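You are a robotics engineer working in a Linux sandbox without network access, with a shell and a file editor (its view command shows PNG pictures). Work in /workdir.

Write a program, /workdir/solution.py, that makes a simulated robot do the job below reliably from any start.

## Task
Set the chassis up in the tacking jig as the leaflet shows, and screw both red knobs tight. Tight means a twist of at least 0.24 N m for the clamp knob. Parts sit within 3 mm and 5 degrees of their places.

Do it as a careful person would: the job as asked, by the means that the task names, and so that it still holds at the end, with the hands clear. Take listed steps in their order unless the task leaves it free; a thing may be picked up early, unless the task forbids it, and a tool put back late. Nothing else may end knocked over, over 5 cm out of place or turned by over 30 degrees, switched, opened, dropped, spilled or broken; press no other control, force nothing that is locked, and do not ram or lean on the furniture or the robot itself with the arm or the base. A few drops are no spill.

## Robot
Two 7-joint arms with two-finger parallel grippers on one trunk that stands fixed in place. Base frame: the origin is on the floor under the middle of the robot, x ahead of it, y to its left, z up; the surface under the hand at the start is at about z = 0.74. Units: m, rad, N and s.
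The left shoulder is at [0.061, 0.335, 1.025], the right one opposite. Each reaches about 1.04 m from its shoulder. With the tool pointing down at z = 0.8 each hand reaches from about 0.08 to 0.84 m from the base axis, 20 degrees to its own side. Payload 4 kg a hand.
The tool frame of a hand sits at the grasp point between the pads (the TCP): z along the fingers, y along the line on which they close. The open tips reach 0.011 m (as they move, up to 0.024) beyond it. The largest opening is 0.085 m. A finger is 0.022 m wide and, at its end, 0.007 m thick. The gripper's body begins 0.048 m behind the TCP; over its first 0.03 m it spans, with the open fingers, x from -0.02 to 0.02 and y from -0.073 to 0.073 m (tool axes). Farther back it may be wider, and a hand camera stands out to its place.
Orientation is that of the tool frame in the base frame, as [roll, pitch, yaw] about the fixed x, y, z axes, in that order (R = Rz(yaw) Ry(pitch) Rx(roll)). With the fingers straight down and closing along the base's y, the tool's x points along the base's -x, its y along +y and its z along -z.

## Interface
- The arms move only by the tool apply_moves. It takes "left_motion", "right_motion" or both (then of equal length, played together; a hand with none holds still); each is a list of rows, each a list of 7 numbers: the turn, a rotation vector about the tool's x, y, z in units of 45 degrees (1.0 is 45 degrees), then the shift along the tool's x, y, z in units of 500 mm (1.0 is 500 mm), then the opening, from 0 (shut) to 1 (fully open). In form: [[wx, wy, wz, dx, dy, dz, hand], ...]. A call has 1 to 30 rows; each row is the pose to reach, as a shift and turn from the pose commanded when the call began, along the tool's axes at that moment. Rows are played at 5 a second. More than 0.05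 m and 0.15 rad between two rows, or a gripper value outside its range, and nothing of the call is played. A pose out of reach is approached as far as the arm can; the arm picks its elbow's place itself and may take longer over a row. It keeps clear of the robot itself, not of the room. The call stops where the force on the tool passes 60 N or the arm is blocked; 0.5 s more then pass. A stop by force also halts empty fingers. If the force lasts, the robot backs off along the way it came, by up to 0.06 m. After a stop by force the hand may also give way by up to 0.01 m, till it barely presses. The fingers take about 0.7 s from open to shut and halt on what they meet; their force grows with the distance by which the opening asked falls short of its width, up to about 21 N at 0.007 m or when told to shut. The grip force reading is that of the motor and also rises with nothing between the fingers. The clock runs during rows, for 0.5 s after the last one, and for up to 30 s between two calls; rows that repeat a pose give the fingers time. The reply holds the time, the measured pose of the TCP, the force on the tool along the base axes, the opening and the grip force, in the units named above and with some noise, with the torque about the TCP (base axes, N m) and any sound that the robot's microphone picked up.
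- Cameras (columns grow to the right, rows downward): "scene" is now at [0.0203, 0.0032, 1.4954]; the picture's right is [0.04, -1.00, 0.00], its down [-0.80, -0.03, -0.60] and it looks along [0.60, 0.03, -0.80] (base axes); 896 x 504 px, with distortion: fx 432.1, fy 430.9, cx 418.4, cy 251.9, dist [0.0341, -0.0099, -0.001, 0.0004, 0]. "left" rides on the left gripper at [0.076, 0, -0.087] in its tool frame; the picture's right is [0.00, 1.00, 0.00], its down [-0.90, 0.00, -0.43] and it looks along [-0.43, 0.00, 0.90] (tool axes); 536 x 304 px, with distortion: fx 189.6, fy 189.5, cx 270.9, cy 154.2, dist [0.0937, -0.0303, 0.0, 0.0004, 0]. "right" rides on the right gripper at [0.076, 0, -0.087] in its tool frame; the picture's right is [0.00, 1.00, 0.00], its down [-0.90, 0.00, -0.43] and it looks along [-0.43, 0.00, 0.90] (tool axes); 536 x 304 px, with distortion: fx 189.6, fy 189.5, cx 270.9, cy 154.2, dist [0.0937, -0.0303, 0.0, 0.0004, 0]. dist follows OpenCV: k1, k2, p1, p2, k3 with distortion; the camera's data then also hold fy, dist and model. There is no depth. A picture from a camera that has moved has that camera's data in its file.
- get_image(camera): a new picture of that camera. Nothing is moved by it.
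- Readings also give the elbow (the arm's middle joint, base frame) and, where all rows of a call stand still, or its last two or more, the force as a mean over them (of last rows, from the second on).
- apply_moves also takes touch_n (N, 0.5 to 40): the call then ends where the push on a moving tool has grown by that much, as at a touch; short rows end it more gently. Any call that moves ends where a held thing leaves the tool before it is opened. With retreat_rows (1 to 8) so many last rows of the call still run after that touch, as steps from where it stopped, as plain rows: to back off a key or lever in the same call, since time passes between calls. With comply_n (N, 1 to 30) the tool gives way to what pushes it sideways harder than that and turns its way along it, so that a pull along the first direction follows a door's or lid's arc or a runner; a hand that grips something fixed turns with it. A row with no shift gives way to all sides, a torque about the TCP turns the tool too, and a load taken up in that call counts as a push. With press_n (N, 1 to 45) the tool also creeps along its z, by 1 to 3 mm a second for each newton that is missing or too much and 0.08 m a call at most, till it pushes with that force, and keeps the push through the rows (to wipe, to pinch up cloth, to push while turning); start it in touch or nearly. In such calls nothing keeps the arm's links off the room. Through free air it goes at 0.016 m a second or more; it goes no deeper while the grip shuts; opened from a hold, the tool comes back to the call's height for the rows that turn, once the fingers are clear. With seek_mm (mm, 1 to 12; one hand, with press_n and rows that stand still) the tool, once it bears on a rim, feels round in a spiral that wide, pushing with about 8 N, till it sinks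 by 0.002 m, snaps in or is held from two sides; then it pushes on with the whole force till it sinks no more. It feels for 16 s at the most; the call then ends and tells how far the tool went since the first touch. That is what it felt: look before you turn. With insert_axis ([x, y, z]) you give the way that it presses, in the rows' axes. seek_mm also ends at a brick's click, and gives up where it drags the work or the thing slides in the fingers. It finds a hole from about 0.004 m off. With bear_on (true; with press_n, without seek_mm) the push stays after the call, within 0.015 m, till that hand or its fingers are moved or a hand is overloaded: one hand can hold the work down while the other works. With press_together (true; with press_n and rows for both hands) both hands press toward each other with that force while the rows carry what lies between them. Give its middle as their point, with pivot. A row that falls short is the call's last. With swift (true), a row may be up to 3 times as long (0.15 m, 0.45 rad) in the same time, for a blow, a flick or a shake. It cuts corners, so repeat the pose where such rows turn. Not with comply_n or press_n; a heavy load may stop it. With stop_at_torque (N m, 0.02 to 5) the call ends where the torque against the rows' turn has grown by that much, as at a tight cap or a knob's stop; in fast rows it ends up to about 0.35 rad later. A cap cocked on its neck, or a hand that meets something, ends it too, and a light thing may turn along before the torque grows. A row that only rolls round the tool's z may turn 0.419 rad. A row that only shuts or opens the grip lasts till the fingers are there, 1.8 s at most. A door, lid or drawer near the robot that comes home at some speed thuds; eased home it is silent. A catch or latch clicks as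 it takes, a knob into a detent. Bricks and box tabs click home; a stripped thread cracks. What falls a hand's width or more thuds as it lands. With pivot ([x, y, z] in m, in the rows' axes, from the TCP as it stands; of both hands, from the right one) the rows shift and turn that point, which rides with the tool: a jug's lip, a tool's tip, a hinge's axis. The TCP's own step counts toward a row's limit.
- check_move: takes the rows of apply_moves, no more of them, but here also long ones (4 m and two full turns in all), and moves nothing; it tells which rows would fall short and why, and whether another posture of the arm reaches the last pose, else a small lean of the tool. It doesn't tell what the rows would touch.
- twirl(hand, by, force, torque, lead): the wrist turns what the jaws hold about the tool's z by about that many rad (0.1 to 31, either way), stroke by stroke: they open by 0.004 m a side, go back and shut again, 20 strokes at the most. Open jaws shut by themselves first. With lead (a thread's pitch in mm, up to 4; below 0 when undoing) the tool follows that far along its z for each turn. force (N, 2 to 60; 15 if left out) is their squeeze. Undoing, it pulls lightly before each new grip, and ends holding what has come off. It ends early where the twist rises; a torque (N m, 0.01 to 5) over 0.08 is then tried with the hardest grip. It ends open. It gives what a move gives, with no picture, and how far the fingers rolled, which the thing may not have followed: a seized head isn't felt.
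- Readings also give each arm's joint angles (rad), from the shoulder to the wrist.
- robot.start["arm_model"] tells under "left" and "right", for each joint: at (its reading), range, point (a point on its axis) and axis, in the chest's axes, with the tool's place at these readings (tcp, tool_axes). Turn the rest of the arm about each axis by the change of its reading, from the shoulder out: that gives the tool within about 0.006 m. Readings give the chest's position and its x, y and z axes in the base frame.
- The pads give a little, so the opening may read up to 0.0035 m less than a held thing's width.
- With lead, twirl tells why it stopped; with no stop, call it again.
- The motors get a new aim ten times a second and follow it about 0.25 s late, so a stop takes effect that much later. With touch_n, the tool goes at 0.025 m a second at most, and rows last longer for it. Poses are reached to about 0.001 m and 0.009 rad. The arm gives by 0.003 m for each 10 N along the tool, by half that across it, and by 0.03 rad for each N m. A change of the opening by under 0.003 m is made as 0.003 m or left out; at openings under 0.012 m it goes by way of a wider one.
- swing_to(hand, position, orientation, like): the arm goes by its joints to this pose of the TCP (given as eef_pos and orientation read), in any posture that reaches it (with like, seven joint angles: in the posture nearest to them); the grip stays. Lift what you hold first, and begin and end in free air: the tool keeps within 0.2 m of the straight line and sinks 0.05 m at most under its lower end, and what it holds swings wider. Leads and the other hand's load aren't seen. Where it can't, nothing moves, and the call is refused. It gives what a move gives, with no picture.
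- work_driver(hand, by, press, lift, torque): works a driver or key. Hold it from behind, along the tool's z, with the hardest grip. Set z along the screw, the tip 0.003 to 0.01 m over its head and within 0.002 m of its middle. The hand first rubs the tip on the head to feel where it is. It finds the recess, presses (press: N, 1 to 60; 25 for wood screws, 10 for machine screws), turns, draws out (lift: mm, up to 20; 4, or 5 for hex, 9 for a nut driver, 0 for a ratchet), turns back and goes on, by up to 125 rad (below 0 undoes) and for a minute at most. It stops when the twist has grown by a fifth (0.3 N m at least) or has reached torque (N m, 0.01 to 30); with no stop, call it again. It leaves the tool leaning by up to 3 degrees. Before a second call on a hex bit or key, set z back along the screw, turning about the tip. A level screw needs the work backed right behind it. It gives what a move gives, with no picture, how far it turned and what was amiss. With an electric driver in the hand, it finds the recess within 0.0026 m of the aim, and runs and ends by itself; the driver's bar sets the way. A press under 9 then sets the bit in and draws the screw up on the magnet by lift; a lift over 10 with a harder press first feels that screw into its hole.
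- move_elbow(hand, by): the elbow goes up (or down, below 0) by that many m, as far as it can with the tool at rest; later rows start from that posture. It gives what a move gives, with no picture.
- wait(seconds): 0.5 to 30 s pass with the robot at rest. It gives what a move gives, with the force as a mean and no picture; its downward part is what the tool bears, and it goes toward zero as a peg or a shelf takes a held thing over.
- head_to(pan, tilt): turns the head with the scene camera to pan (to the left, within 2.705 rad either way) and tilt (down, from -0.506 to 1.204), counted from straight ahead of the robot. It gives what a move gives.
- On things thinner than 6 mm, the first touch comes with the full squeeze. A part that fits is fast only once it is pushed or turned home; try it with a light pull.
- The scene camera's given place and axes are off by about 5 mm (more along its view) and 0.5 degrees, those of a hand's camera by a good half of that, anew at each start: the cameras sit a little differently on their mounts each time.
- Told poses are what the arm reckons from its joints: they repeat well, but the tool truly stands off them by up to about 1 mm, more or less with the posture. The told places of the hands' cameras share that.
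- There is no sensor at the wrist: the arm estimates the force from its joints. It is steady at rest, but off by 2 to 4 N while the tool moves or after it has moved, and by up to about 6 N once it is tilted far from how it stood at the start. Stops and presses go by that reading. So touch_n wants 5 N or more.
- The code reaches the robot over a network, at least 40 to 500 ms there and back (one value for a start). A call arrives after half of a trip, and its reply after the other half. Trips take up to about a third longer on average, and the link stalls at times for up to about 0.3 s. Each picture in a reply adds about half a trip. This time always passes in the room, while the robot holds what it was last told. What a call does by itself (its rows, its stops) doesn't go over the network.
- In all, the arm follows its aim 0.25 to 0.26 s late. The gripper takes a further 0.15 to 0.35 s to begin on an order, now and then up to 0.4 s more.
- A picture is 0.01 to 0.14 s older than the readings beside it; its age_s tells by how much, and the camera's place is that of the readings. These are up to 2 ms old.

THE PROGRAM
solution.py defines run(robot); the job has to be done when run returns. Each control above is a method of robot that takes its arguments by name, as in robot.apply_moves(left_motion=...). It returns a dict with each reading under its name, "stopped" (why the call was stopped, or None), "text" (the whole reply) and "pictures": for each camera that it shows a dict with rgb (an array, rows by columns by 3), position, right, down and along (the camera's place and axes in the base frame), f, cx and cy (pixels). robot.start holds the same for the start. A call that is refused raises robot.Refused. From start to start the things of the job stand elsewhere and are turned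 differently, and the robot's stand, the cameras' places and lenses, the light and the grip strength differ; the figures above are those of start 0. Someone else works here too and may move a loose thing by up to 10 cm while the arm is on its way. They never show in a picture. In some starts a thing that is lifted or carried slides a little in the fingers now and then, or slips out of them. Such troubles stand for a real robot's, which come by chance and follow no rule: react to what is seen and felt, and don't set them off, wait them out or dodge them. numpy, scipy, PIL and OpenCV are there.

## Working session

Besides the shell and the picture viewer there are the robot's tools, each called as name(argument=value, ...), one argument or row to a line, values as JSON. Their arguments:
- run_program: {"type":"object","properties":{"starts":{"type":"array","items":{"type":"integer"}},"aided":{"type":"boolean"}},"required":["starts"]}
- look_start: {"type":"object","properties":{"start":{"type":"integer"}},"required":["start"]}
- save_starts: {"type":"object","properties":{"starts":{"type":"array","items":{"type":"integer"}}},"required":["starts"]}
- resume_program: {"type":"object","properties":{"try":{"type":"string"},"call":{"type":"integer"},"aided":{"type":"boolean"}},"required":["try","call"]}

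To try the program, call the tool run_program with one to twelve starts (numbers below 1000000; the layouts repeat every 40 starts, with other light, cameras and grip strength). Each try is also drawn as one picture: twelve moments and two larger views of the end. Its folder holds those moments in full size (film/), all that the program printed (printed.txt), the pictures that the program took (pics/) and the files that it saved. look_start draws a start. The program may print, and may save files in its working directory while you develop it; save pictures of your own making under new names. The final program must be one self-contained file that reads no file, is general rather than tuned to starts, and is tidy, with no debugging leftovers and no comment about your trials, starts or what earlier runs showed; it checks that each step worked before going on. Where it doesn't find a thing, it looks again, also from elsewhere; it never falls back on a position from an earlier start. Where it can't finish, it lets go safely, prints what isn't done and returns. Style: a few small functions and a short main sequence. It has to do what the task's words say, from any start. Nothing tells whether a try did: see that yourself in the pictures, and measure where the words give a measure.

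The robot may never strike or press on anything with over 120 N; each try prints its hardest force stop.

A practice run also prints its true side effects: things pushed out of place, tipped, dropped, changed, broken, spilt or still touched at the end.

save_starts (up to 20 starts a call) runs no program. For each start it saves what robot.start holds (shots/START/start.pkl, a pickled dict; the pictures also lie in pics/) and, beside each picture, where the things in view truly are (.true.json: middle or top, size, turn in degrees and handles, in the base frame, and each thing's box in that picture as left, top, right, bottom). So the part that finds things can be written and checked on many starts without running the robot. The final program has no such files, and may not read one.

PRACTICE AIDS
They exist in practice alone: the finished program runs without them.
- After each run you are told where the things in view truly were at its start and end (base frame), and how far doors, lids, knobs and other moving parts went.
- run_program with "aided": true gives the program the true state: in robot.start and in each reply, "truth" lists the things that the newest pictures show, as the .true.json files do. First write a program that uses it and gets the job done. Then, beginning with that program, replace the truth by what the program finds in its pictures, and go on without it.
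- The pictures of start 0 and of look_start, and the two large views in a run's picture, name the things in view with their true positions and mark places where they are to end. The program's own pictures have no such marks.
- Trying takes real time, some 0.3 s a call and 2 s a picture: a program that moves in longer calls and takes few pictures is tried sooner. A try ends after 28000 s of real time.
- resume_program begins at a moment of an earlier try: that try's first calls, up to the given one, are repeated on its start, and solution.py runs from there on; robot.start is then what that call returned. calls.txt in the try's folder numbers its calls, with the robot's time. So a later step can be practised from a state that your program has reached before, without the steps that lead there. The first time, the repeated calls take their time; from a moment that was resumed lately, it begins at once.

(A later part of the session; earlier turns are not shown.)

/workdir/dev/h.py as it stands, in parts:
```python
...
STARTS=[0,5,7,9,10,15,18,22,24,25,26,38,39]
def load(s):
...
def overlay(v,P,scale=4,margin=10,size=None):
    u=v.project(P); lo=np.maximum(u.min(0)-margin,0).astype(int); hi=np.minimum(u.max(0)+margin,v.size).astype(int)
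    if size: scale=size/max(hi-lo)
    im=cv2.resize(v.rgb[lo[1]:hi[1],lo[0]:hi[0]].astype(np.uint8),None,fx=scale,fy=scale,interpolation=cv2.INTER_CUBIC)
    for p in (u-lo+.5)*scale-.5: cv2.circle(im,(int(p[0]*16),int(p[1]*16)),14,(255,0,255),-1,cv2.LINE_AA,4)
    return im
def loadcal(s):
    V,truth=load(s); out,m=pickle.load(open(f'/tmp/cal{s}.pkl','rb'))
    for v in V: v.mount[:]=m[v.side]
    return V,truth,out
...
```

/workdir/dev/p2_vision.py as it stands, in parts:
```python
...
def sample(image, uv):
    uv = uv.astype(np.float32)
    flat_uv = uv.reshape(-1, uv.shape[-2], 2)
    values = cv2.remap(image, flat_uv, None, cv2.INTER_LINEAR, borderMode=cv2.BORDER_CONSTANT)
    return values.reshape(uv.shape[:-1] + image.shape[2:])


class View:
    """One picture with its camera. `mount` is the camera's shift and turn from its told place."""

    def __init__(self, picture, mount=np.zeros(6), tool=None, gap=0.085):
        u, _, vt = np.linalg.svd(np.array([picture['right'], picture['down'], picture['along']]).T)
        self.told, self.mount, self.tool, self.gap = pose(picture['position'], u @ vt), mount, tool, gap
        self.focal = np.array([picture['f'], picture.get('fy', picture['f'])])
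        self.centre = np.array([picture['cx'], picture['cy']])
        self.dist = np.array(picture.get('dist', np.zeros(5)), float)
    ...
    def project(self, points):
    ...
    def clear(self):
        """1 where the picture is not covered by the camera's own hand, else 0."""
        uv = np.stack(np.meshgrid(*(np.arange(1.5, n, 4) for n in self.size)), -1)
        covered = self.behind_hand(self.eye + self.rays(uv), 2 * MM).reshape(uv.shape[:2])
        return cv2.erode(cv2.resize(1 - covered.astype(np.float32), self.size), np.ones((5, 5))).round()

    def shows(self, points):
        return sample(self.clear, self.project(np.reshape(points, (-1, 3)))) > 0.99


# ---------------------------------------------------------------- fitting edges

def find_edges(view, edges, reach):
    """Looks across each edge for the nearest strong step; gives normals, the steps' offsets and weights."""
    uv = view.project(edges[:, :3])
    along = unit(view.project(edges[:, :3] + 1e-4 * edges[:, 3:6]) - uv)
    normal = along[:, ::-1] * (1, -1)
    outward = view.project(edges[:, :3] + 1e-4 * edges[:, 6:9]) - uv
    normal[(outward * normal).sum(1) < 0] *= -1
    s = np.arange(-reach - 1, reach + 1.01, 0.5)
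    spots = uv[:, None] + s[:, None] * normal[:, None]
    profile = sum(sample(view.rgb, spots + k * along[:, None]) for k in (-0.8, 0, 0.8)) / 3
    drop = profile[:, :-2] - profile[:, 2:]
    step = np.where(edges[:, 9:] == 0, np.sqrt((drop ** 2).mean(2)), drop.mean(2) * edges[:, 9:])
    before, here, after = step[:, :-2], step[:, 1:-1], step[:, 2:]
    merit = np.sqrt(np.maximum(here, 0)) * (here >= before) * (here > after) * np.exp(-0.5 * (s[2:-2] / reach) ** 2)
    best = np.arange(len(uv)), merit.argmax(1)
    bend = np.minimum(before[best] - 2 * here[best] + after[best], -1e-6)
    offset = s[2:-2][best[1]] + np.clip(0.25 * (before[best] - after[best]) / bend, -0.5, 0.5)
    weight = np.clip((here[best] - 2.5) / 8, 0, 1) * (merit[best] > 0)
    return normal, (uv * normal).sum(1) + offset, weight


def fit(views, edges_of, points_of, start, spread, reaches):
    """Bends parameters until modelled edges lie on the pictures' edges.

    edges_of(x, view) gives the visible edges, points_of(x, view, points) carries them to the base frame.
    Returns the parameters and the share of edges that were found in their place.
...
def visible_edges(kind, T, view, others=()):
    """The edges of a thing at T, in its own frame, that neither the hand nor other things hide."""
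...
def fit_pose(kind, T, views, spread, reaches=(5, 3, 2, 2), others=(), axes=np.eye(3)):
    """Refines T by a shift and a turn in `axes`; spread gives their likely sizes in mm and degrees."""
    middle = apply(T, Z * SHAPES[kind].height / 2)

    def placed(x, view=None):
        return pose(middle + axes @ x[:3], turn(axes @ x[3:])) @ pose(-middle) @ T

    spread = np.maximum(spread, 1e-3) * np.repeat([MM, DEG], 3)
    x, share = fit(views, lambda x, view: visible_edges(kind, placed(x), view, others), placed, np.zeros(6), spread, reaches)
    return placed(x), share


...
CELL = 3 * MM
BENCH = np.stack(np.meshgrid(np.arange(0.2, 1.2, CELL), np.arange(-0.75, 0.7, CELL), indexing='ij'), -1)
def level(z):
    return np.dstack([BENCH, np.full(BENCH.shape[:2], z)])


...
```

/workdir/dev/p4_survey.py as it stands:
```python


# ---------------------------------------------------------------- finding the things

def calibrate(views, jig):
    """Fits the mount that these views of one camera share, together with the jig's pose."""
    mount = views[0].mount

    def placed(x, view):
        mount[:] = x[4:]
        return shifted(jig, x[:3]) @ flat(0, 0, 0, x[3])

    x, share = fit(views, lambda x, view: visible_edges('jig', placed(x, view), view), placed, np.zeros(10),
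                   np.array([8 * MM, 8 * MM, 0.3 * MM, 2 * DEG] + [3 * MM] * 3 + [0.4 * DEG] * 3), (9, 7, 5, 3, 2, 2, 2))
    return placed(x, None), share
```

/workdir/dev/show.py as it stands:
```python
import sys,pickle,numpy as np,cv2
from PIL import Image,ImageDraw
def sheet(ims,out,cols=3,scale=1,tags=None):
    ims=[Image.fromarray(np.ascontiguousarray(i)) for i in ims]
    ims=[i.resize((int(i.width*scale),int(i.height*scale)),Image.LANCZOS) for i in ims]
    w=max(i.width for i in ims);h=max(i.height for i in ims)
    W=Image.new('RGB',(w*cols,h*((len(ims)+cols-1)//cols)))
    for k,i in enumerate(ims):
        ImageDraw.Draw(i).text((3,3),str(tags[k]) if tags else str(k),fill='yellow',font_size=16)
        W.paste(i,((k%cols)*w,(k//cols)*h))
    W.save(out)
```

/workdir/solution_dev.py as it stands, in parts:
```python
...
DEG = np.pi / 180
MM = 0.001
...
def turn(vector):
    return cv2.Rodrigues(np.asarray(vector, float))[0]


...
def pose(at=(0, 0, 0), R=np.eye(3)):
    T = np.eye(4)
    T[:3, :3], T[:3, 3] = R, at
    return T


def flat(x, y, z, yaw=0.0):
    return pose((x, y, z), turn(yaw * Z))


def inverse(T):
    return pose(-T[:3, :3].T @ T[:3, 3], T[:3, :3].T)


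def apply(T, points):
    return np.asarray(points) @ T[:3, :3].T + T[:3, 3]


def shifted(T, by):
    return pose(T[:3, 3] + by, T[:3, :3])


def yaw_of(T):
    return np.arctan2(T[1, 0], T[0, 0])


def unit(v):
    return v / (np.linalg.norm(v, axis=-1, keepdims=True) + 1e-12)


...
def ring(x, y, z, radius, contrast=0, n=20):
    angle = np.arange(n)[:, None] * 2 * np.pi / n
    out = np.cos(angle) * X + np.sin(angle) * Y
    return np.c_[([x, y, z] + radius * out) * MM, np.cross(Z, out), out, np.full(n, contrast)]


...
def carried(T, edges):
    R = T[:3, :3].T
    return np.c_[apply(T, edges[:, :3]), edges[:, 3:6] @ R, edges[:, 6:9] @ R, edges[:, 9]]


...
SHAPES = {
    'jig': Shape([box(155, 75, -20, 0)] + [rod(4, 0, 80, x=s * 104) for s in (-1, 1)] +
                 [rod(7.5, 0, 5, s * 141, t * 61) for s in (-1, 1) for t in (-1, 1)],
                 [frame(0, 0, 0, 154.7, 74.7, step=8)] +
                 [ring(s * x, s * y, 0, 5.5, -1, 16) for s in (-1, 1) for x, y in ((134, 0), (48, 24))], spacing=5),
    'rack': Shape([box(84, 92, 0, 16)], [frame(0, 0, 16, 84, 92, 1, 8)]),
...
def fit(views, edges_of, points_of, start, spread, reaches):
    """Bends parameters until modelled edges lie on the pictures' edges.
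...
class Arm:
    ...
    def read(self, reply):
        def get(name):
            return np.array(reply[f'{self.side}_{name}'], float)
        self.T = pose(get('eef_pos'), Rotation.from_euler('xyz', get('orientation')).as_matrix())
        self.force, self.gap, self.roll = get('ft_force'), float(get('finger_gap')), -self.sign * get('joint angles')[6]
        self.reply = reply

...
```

View /workdir/v/a.png

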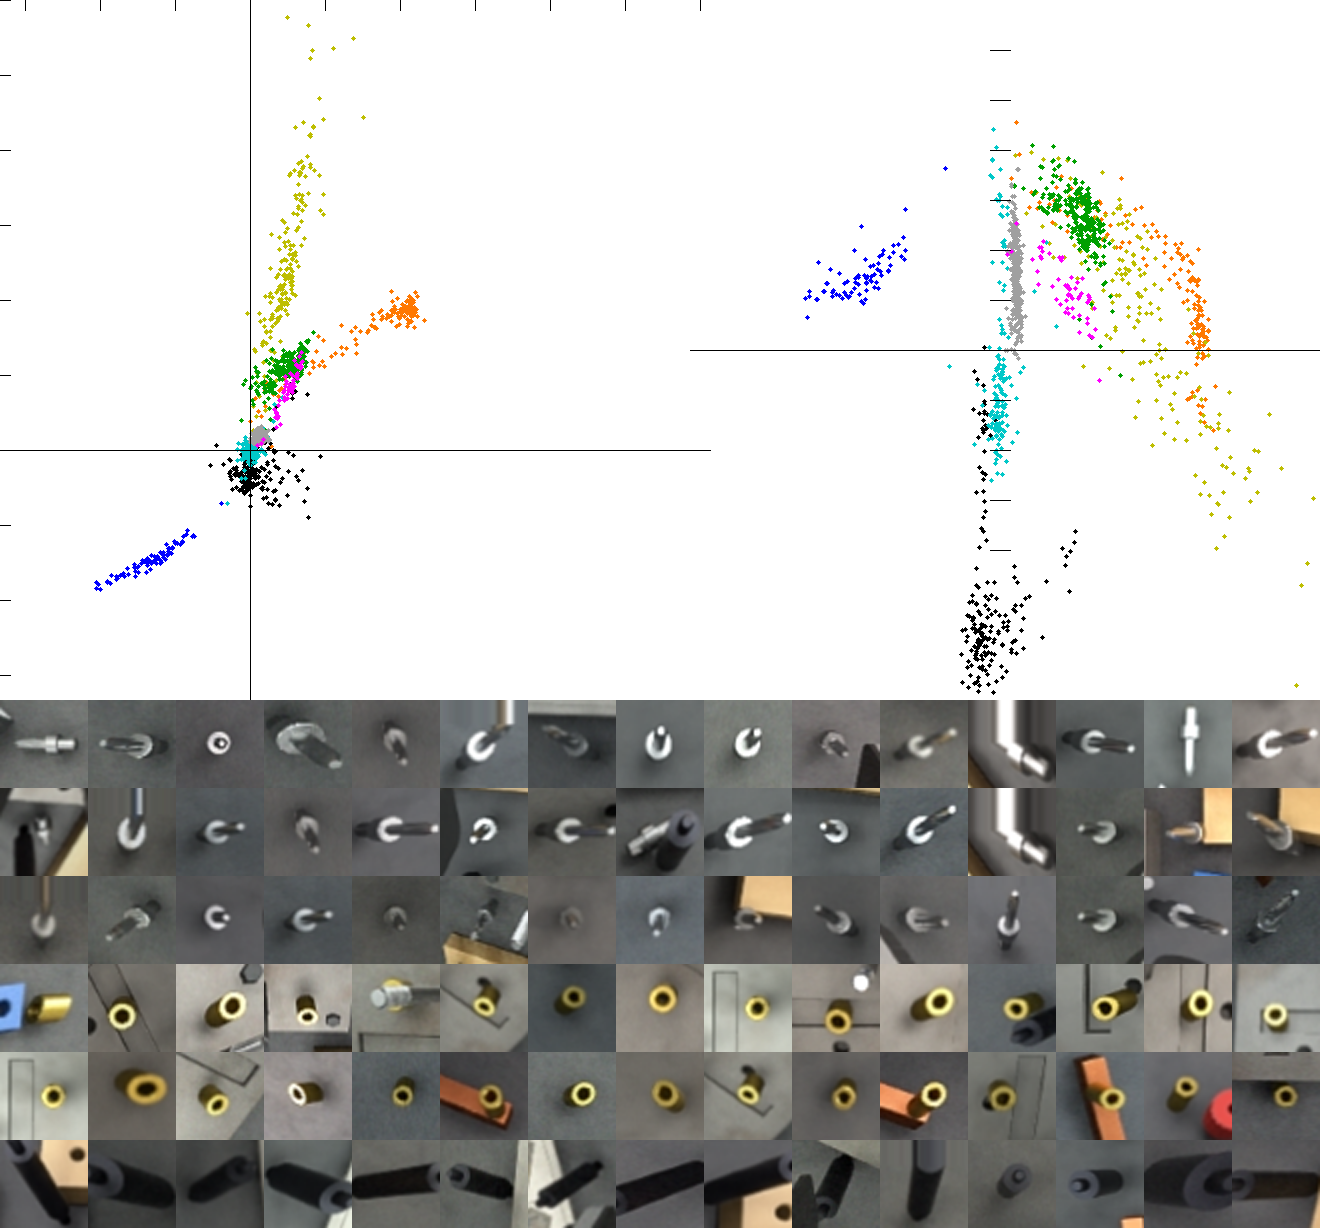

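```bash
cd /workdir/dev; python - <<'E'
s=open('p2_vision.py').read()
s=s.replace("""    def shows(self, points):
        return sample(self.clear, self.project(np.reshape(points, (-1, 3)))) > 0.99
""","""    def shows(self, points):
        return sample(self.clear, self.project(np.reshape(points, (-1, 3)))) > 0.99

    @functools.cached_property
    def logs(self):
        \"\"\"Log colours, counted from the grey of the bench.\"\"\"
        logs = np.log(self.rgb + 8)
        pixels = logs[::4, ::4][self.clear[::4, ::4] > 0]
        pixels = pixels[np.ptp(pixels, axis=1) <= max(np.percentile(np.ptp(pixels, axis=1), 20), 0.2)]
        return logs - np.median(pixels[pixels.mean(1) <= np.percentile(pixels.mean(1), 70)], axis=0)

    @functools.cached_property
    def directions(self):
        \"\"\"Edge directions as doubled angles, of length 1 where the edge is distinct.\"\"\"
        gy, gx = np.gradient(cv2.GaussianBlur(np.log(self.rgb + 25), (0, 0), 0.5), axis=(0, 1))
        doubled = np.dstack([(gx * gx - gy * gy).mean(2), 2 * (gx * gy).mean(2)])
        return doubled / ((gx * gx + gy * gy).mean(2, keepdims=True) + 0.035 ** 2)

    @functools.cached_property
    def colours(self):
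        \"\"\"How much each pixel looks like each material, from 0 to 1.\"\"\"
        light, warm, yellow = self.logs.mean(2), self.logs[..., 0] - self.logs[..., 1], self.logs[..., 1] - self.logs[..., 2]
        around = cv2.medianBlur(np.clip(128 + 60 * light, 0, 255).astype(np.uint8), 5) / np.float32(60)
        speckle = cv2.GaussianBlur(abs(light + 128 / 60 - around), (0, 0), 2)
        return {'blue': ramp(-warm - yellow, 0.25, 0.5),
                'red': ramp(warm - 1.5 * abs(yellow), 0.12, 0.3),
                'copper': ramp(warm - 0.35 * yellow, 0.06, 0.2) * ramp(yellow, 0.15, 0.27),
                'brass': ramp(yellow - warm, 0.28, 0.42),
                'black': ramp(-light, 0.5, 0.9) * ramp(-abs(warm + yellow), -0.7, -0.4),
                'steel': ramp(speckle, 0.01, 0.05) * ramp(-abs(warm + yellow), -0.4, -0.2) * ramp(light, -1.0, -0.6)}
""")
s=s.replace("""class View:""","""def ramp(value, low, high):
    return np.clip((value - low) / (high - low), 0, 1).astype(np.float32)


class View:""")
s=s.replace("middle = apply(T, Z * SHAPES[kind].height / 2)","middle = apply(T, SHAPES[kind].middle)")
open('p2_vision.py','w').write(s)
E
cat >> p4_survey.py <<'E'


MATERIAL = {'bar': 'copper', 'strap': 'blue', 'knob': 'red', 'boss': 'brass', 'post': 'black', 'pin': 'steel', 'washer': 'steel'}
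TABLE = 0.74


class Thing:
    def __init__(self, kind, T):
        self.kind, self.T, self.placed = kind, T, False

    @property
    def middle(self):
        return apply(self.T, SHAPES[self.kind].middle)


def cells(points, size):
    return (points[..., :2] - BENCH[0, 0]) / size


def height_map(things, margin=0.0):
    """The height of the topmost thing over each square millimetre of the bench, widened by a margin."""
    heights = np.full(np.multiply(BENCH.shape[:2], round(CELL / MM)), TABLE, np.float32)
    skins = [apply(thing.T, skin) for thing in things for skin in SHAPES[thing.kind].skins]
    for skin in sorted(skins, key=lambda points: points[:, 2].max()):
        hull = cv2.convexHull((cells(skin, MM)[:, ::-1] * 16).round().astype(np.int32))
        cv2.fillConvexPoly(heights, hull, float(skin[:, 2].max()), shift=4)
    return cv2.dilate(heights, cv2.getStructuringElement(cv2.MORPH_ELLIPSE, (2 * round(margin / MM) + 1,) * 2))


def height_at(heights, points):
    index = np.clip(cells(points, MM).round().astype(int), 0, np.subtract(heights.shape, 1))
    return heights[index[..., 0], index[..., 1]]


def colour_maps(views, z):
    """How much the level z looks like each material, averaged over the views."""
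    total, count = dict.fromkeys(views[0].colours, 0), 0.2
    for view in views:
        uv = view.project(level(z))
        weight = sample(view.clear, uv) * np.minimum(0.36 / np.linalg.norm(level(z) - view.eye, axis=2), 1) ** 3
        total = {name: total[name] + weight * sample(view.colours[name], uv) for name in total}
        count = count + weight
    return {name: total[name] / count for name in total}


def likely_spots(kind, maps, allowed, count):
    """The places where the material of this kind is densest."""
    radius = SHAPES[kind].radius
    density = np.max([cv2.GaussianBlur(m[MATERIAL[kind]], (0, 0), max(0.3 * radius, 4 * MM) / CELL) for m in maps], axis=0) * allowed
    peaks = (density == cv2.dilate(density, np.ones((9, 9)))) & (density > 0.15 * density.max())
    return BENCH[peaks][np.argsort(-density[peaks])[:count]]


def resting_poses(kind):
    """The ways in which a thing can rest over the origin of a level floor."""
    shape = SHAPES[kind]
    turns = {'bar': range(0, 180, 6), 'strap': range(0, 360, 8)}.get(kind, [0])
    axes = [turn(yaw * DEG * Z) for yaw in turns]
    if kind in ('pin', 'boss', 'post'):
        axes += [turn(yaw * DEG * Z) @ turn(90 * DEG * Y) for yaw in range(0, 180 if kind == 'boss' else 360, 15)]
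    return [pose(-R @ shape.middle * (1, 1, 0) - Z * (shape.cloud @ R[2]).min(), R) for R in axes]


def likeness(kind, T, views, others, shifts=np.zeros((1, 3))):
    """How well edges and colour in the views agree with a thing at T plus each of the shifts."""
    total, count = np.zeros(len(shifts)), 10.0
    for view in views:
        edges = carried(T, visible_edges(kind, T, view, others))
        if len(edges) < 4:
            continue
        uv = view.project(edges[:, :3])
        along = unit(view.project(edges[:, :3] + 1e-4 * edges[:, 3:6]) - uv) @ (1, 1j)
        moved = (view.project(edges[:, :3].mean(0) + shifts) - view.project(edges[:, :3].mean(0)))[:, None]
        sharp = -(sample(view.directions, uv + moved) @ (1, 1j) * along.conj() ** 2).real
        inside = view.project(edges[:, :3] + 2.5 * MM * edges[:, 6:9] * np.where(edges[:, 9:] < 0, 1, -1))
        total += (0.7 * sharp + 0.3 * sample(view.colours[MATERIAL[kind]], inside + moved)).sum(1)
        count += len(edges)
    return total / count


def best_views(views, point, count):
    return sorted((view for view in views if view.shows(point)[0]), key=lambda view: np.linalg.norm(view.eye - point))[:count]


def near(things, point, distance):
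    return [thing for thing in things if np.linalg.norm((thing.middle - point)[:2]) < distance + SHAPES[thing.kind].radius]


def settle(kind, T, views, others):
    """Fits a thing as resting level, or as tilted where that agrees clearly better with the views."""
    T, share = fit_pose(kind, T, views, (3, 3, 0.3, 0, 0, 8), (3, 2, 2), others)
    tilted, better = fit_pose(kind, T, views, (3, 3, 3, 10, 10, 8), (4, 3, 2, 2), others)
    return (tilted, better) if better > share + 0.1 and len(views) > 1 else (T, share)


def recognise(kind, spot, views, things, heights):
    """The best pose for a thing of this kind close to the spot, with its likeness."""
    grid = np.stack(np.meshgrid(*[np.arange(-8, 9)] * 2, 0), -1).reshape(-1, 3) * (2 * MM if kind in ('bar', 'strap') else 1.5 * MM)
    floors = np.unique(height_at(heights, np.append(spot, 0) + grid).round(3))[:3]
    point = np.append(spot, floors[0] + 8 * MM)
    views, others = best_views(views, point, 5), near(things, point, 0.05)
    shifts = np.vstack([grid + Z * (floor - floors[0]) for floor in floors])
    found = []
    for rest in resting_poses(kind):
        T = shifted(rest, [*spot, floors[0]])
        score = likeness(kind, T, views, [], shifts)
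        found.append((score.max(), shifted(T, shifts[score.argmax()])))
    fits = [settle(kind, T, views, others)[0] for _, T in sorted(found, key=lambda f: -f[0])[:2]]
    return max(((likeness(kind, T, views, others)[0], T) for T in fits), key=lambda f: f[0])
E
cat > t4.py <<'E'
from h import *
PL=[('wall',flat(-.02,.057,.008)),('wall',flat(-.02,.019,.008)),('divider',flat(-.02,-.019,.008)),('divider',flat(-.02,-.057,.008)),('spine',flat(.064,0,.008,np.pi/2))]
ims=[]
for s in [int(a) for a in sys.argv[1:]] or STARTS:
    V,truth,J=loadcal(s); H=V[:-1]; big=pickle.load(open(f'/tmp/big{s}.pkl','rb'))
    if s in(22,39): del big['bin']
    if s==22: del big['leaflet']
    things=[Thing(k,T) for k,T in big.items()]+[Thing(k,big['rack']@T) for k,T in PL]
    t=time.time(); maps=[colour_maps(H,z) for z in (0.75,0.768,0.79)]
    uv=apply(inverse(big['jig']),level(0.76)); ok=(abs(uv[...,0]-0.03)<0.56)&(uv[...,1]>-0.42)&(uv[...,1]<0.40)
    print(s,f'{time.time()-t:.0f}s')
    for kind in ('bar','strap','knob','post','boss','washer','pin'):
        t=time.time(); heights=height_map(things); allowed=ok&(height_at(height_map([x for x in things if x.kind in('leaflet','bin')]),BENCH)<0.75)
        spots=likely_spots(kind,maps,allowed,12 if kind=='pin' else 4)
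        if kind=='washer': spots=apply(big['block'],[[.026,-.025,0],[.078,-.025,0]])[:,:2]
        R=sorted([(*recognise(kind,p,H,things,heights),i) for i,p in enumerate(spots)],key=lambda f:-f[0])
        tr=[x for x in truth if x['kind']==kind]; msg=''
        for sc,T,i in R[:4]:
            m=Thing(kind,T).middle; e=min([m-x['centre'] for x in tr],key=np.linalg.norm) if tr else m*0
            msg+=f" | #{i} {sc:.2f} t{np.arccos(min(T[2,2],1))/DEG:.0f} "+(str((e*1000).round().astype(int)) if np.linalg.norm(e)<0.02 and tr else f'@{m}')
        print('  ',kind,f'{time.time()-t:.0f}s',[x['tilt'] for x in tr if x['tilt']],msg)
        things+=[Thing(kind,T) for _,T,_ in R[:2]]
    pickle.dump([(x.kind,x.T) for x in things],open(f'/tmp/things{s}.pkl','wb'))
E
python t4.py 0 5 18
```

```text
0 2s
   bar 2s []  | #1 0.86 t0 [ 1  0 -1] | #0 0.83 t0 [2 1 0] | #2 0.33 t24 @[0.606 0.307 0.759] | #3 0.18 t0 @[0.654 0.414 0.762]
   strap 2s []  | #3 0.89 t0 @[ 0.403 -0.178  0.744] | #0 0.62 t0 @[ 1.032 -0.488  0.745] | #1 0.00 t0 @[ 0.897 -0.463  0.745] | #2 0.00 t0 @[ 0.926 -0.466  0.745]
   knob 0s []  | #0 0.83 t14 @[ 0.828 -0.304  0.75 ] | #1 0.81 t11 @[ 0.795 -0.445  0.749]
   post 2s []  | #1 0.79 t0 [ 1  0 -1] | #0 0.74 t0 [ 1  0 -1] | #3 0.55 t90 @[ 0.199 -0.039  0.749] | #2 0.02 t0 @[0.282 0.01  0.774]
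   boss 1s []  | #0 0.72 t0 [1 0 0] | #1 0.71 t0 [1 1 0] | #2 0.17 t90 @[ 0.72  -0.271  0.766] | #3 0.13 t0 @[ 0.725 -0.211  0.766]
   washer 0s []  | #1 0.69 t0 @[ 0.66  -0.315  0.768] | #0 0.68 t0 [ 1  1 -1]
   pin 9s []  | #1 0.69 t0 [1 1 0] | #0 0.68 t0 [1 1 0] | #9 0.36 t90 @[0.835 0.058 0.748] | #6 0.33 t90 @[0.521 0.057 0.75 ]
5 2s
   bar 2s []  | #0 0.80 t0 [0 2 0] | #1 0.80 t0 [ 0  1 -1] | #3 0.36 t4 @[0.63  0.326 0.764] | #2 0.25 t0 @[0.66  0.44  0.792]
   strap 2s []  | #1 0.88 t0 @[ 0.448 -0.036  0.744] | #2 0.87 t0 [ 0  2 -1] | #0 0.24 t2 @[ 0.999 -0.49   0.745] | #3 0.00 t0 @[ 0.957 -0.463  0.745]
   knob 0s []  | #0 0.80 t0 @[ 0.439 -0.161  0.749] | #1 0.77 t0 @[ 0.635 -0.447  0.75 ] | #2 0.13 t0 @[ 0.441 -0.18   0.75 ] | #3 0.10 t0 @[ 0.629 -0.413  0.75 ]
   post 1s []  | #3 0.68 t0 [ 0  1 -1] | #2 0.38 t90 @[ 0.926 -0.429  0.749] | #1 0.38 t90 @[ 0.917 -0.423  0.749] | #0 0.37 t90 @[ 0.926 -0.42   0.749]
   boss 1s [90]  | #1 0.67 t0 [0 2 0] | #0 0.53 t90 [ 1  2 -4] | #3 0.17 t90 @[ 0.72  -0.334  0.748] | #2 0.12 t90 @[ 0.753 -0.263  0.766]
   washer 0s []  | #0 0.65 t0 [-1  2  0] | #1 0.57 t0 @[ 0.703 -0.315  0.767]
   pin 9s [90]  | #0 0.54 t90 [0 2 0] | #4 0.48 t0 [-1  2  0] | #9 0.40 t90 @[ 0.818 -0.022  0.748] | #11 0.37 t3 @[0.371 0.387 0.758]
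18 2s
   bar 2s []  | #0 0.80 t0 [0 0 0] | #1 0.80 t0 [0 1 0] | #2 0.37 t8 @[0.694 0.341 0.759] | #3 0.28 t0 @[0.771 0.32  0.762]
   strap 2s []  | #3 0.86 t0 [-1  1  0] | #2 0.10 t0 @[ 1.004 -0.609  0.745] | #0 0.00 t0 @[ 0.894 -0.564  0.745] | #1 0.00 t0 @[ 0.925 -0.565  0.745]
   knob 0s []  | #0 0.77 t0 @[ 0.504 -0.311  0.75 ] | #1 0.75 t0 @[ 0.872 -0.395  0.75 ]
   post 2s []  | #2 0.83 t0 [-1  1 -1] | #1 0.36 t90 @[ 0.958 -0.501  0.749] | #0 0.35 t90 @[ 0.907 -0.53   0.749] | #3 0.27 t90 @[ 0.874 -0.523  0.749]
   boss 1s []  | #1 0.72 t0 [-1  0  0] | #0 0.69 t0 [-1  1  0] | #2 0.24 t100 [-5 13  2] | #3 0.16 t0 @[ 0.75  -0.327  0.766]
   washer 0s []  | #0 0.65 t0 [-1  0  0] | #1 0.62 t0 @[ 0.698 -0.428  0.768]
   pin 9s [5]  | #0 0.69 t0 [-1  1  0] | #4 0.56 t90 @[ 0.835 -0.235  0.748] | #3 0.55 t90 @[ 0.84  -0.312  0.748] | #7 0.55 t90 @[ 0.836 -0.27   0.748]
```

```bash
cd /workdir/dev; cat > /tmp/a.py <<'E'
exec(open('/workdir/dev/h.py').read())
A,L=pickle.load(open('/workdir/runs/005_start0/shots.pkl','rb')); S=A+L
m=pickle.load(open('/workdir/dev/cal0.pkl','rb'))['right'][4:10]
V=[View(p,m) for p in S[:28]]
th=[Thing(k,T) for k,T in pickle.load(open('/tmp/things0.pkl','rb'))]
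ims=[]
for kind,idx in (('knob',[20,16]),('pin',[14,15]),('post',[16,14]),('strap',[17]),('washer',[18,19]),('boss',[11,7]),('bar',[14])):
    for i in idx:
        v=V[i]; c=[t for t in th if t.kind==kind]; t=min(c,key=lambda t:np.linalg.norm(v.project(t.middle)-v.centre))
        T0=flat(*t.T[:2,3],round(t.T[2,3]*500)/500 if kind in('boss','washer') else 0.74,yaw_of(t.T))
        T,sh=fit_pose(kind,T0,[v],(3,3,0,0,0,3))
        E=carried(T,visible_edges(kind,T,v)); ims.append(overlay(v,E[:,:3],size=330,margin=6)); print(kind,round(sh,2),end='; ')
sheet(ims,'/workdir/v/a.png',cols=4)
# knob size from the survey
for s in (0,7,15):
    W,truth,J=loadcal(s)
    if s!=0: continue
    for t in [t for t in th if t.kind=='knob']:
        vs=best_views(W[:-1],t.middle,6)+[V[20]]
        def edges(x,v): return np.vstack([ring(0,0,0,1000,0,24)])
        def placed(x,v): return pose([x[0],x[1],x[2]],np.diag([x[3],x[3],1]))
        print(fit(vs,edges,placed,[*t.middle[:2],0.76,0.014],np.array([.002,.002,.003,.001]),(2,2,2,1.5)))
E
python /tmp/a.py
```

```text
knob 0.55; knob 0.84; pin 0.81; pin 0.73; post 0.86; post 0.87; Traceback (most recent call last):
  File "/tmp/a.py", line 12, in <module>
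    E=carried(T,visible_edges(kind,T,v)); ims.append(overlay(v,E[:,:3],size=330,margin=6)); print(kind,round(sh,2),end='; ')
                                                     ~~~~~~~^^^^^^^^^^^^^^^^^^^^^^^^^^^^^
  File "<string>", line 20, in overlay
    return umr_minimum(a, axis, None, out, keepdims, initial, where)
ValueError: zero-size array to reduction operation minimum which has no identity
```

View /workdir/v/a.png

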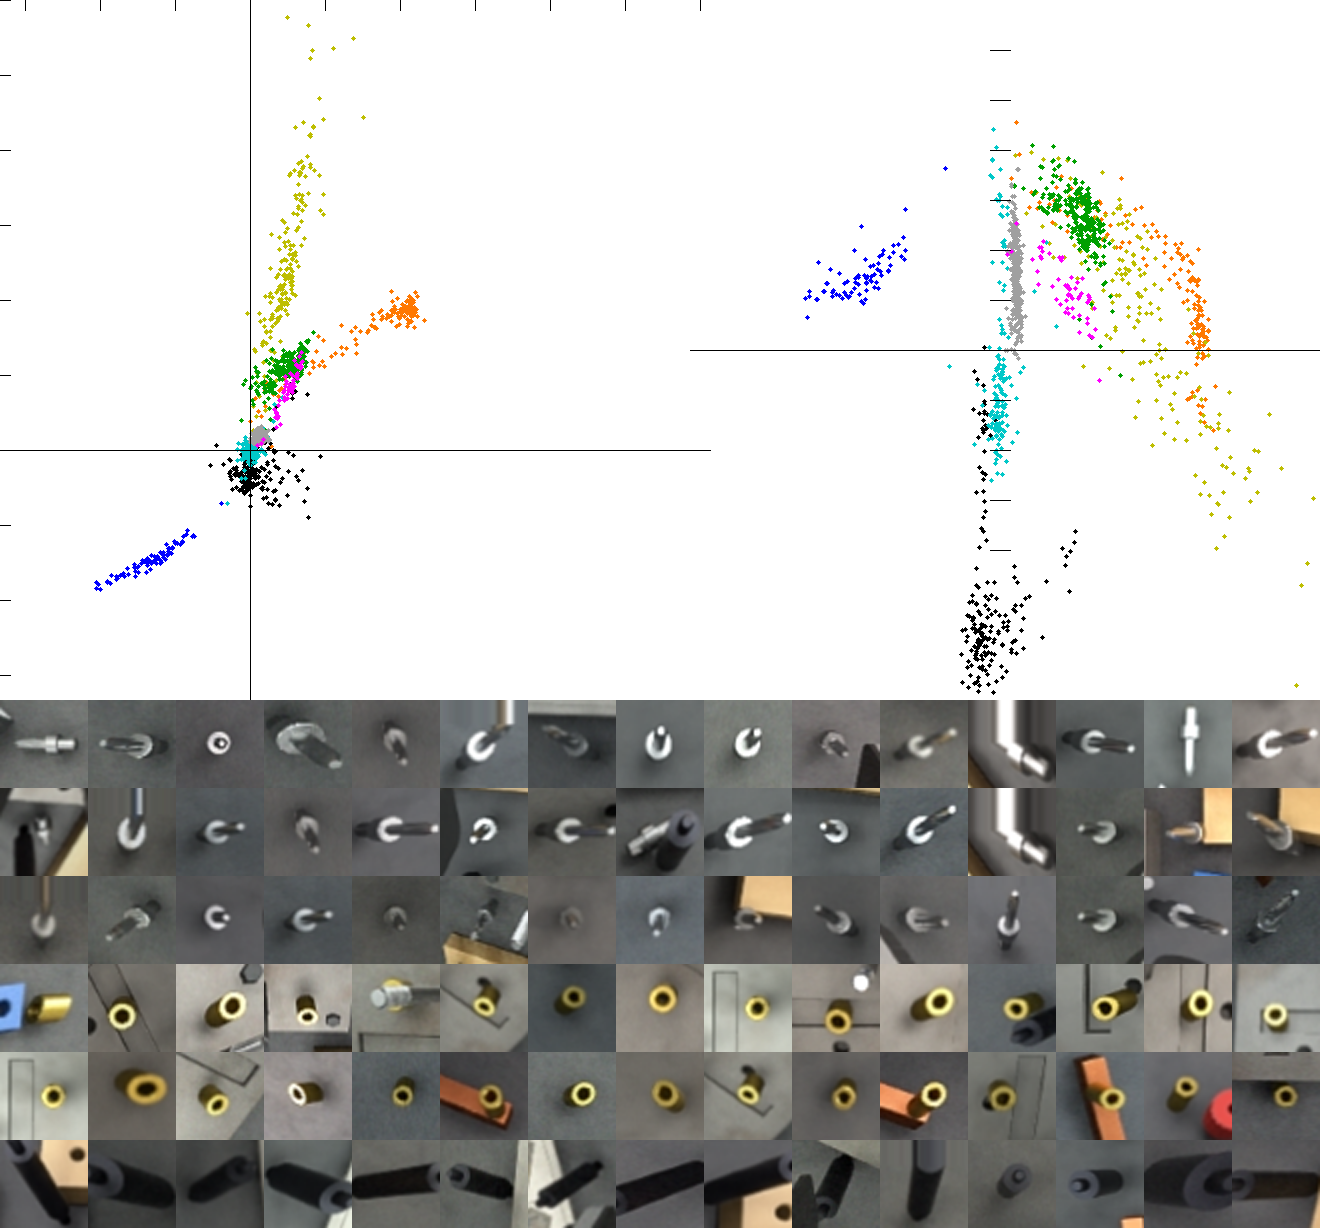

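```bash
cd /workdir/dev; sed -i "s/^ims=\[\]/ims=[]; th.append(Thing('strap',flat(.514,-.208,.74,-122*DEG)))/" /tmp/a.py; python /tmp/a.py
```

```text
knob 0.55; knob 0.84; pin 0.81; pin 0.73; post 0.86; post 0.87; strap 0.97; washer 0.85; washer 0.78; boss 0.68; boss 0.87; bar 0.55; (array([ 0.825, -0.304,  0.76 ,  0.016]), np.float64(0.9916666666666667))
(array([ 0.793, -0.444,  0.759,  0.016]), np.float64(0.8583333333333333))
```

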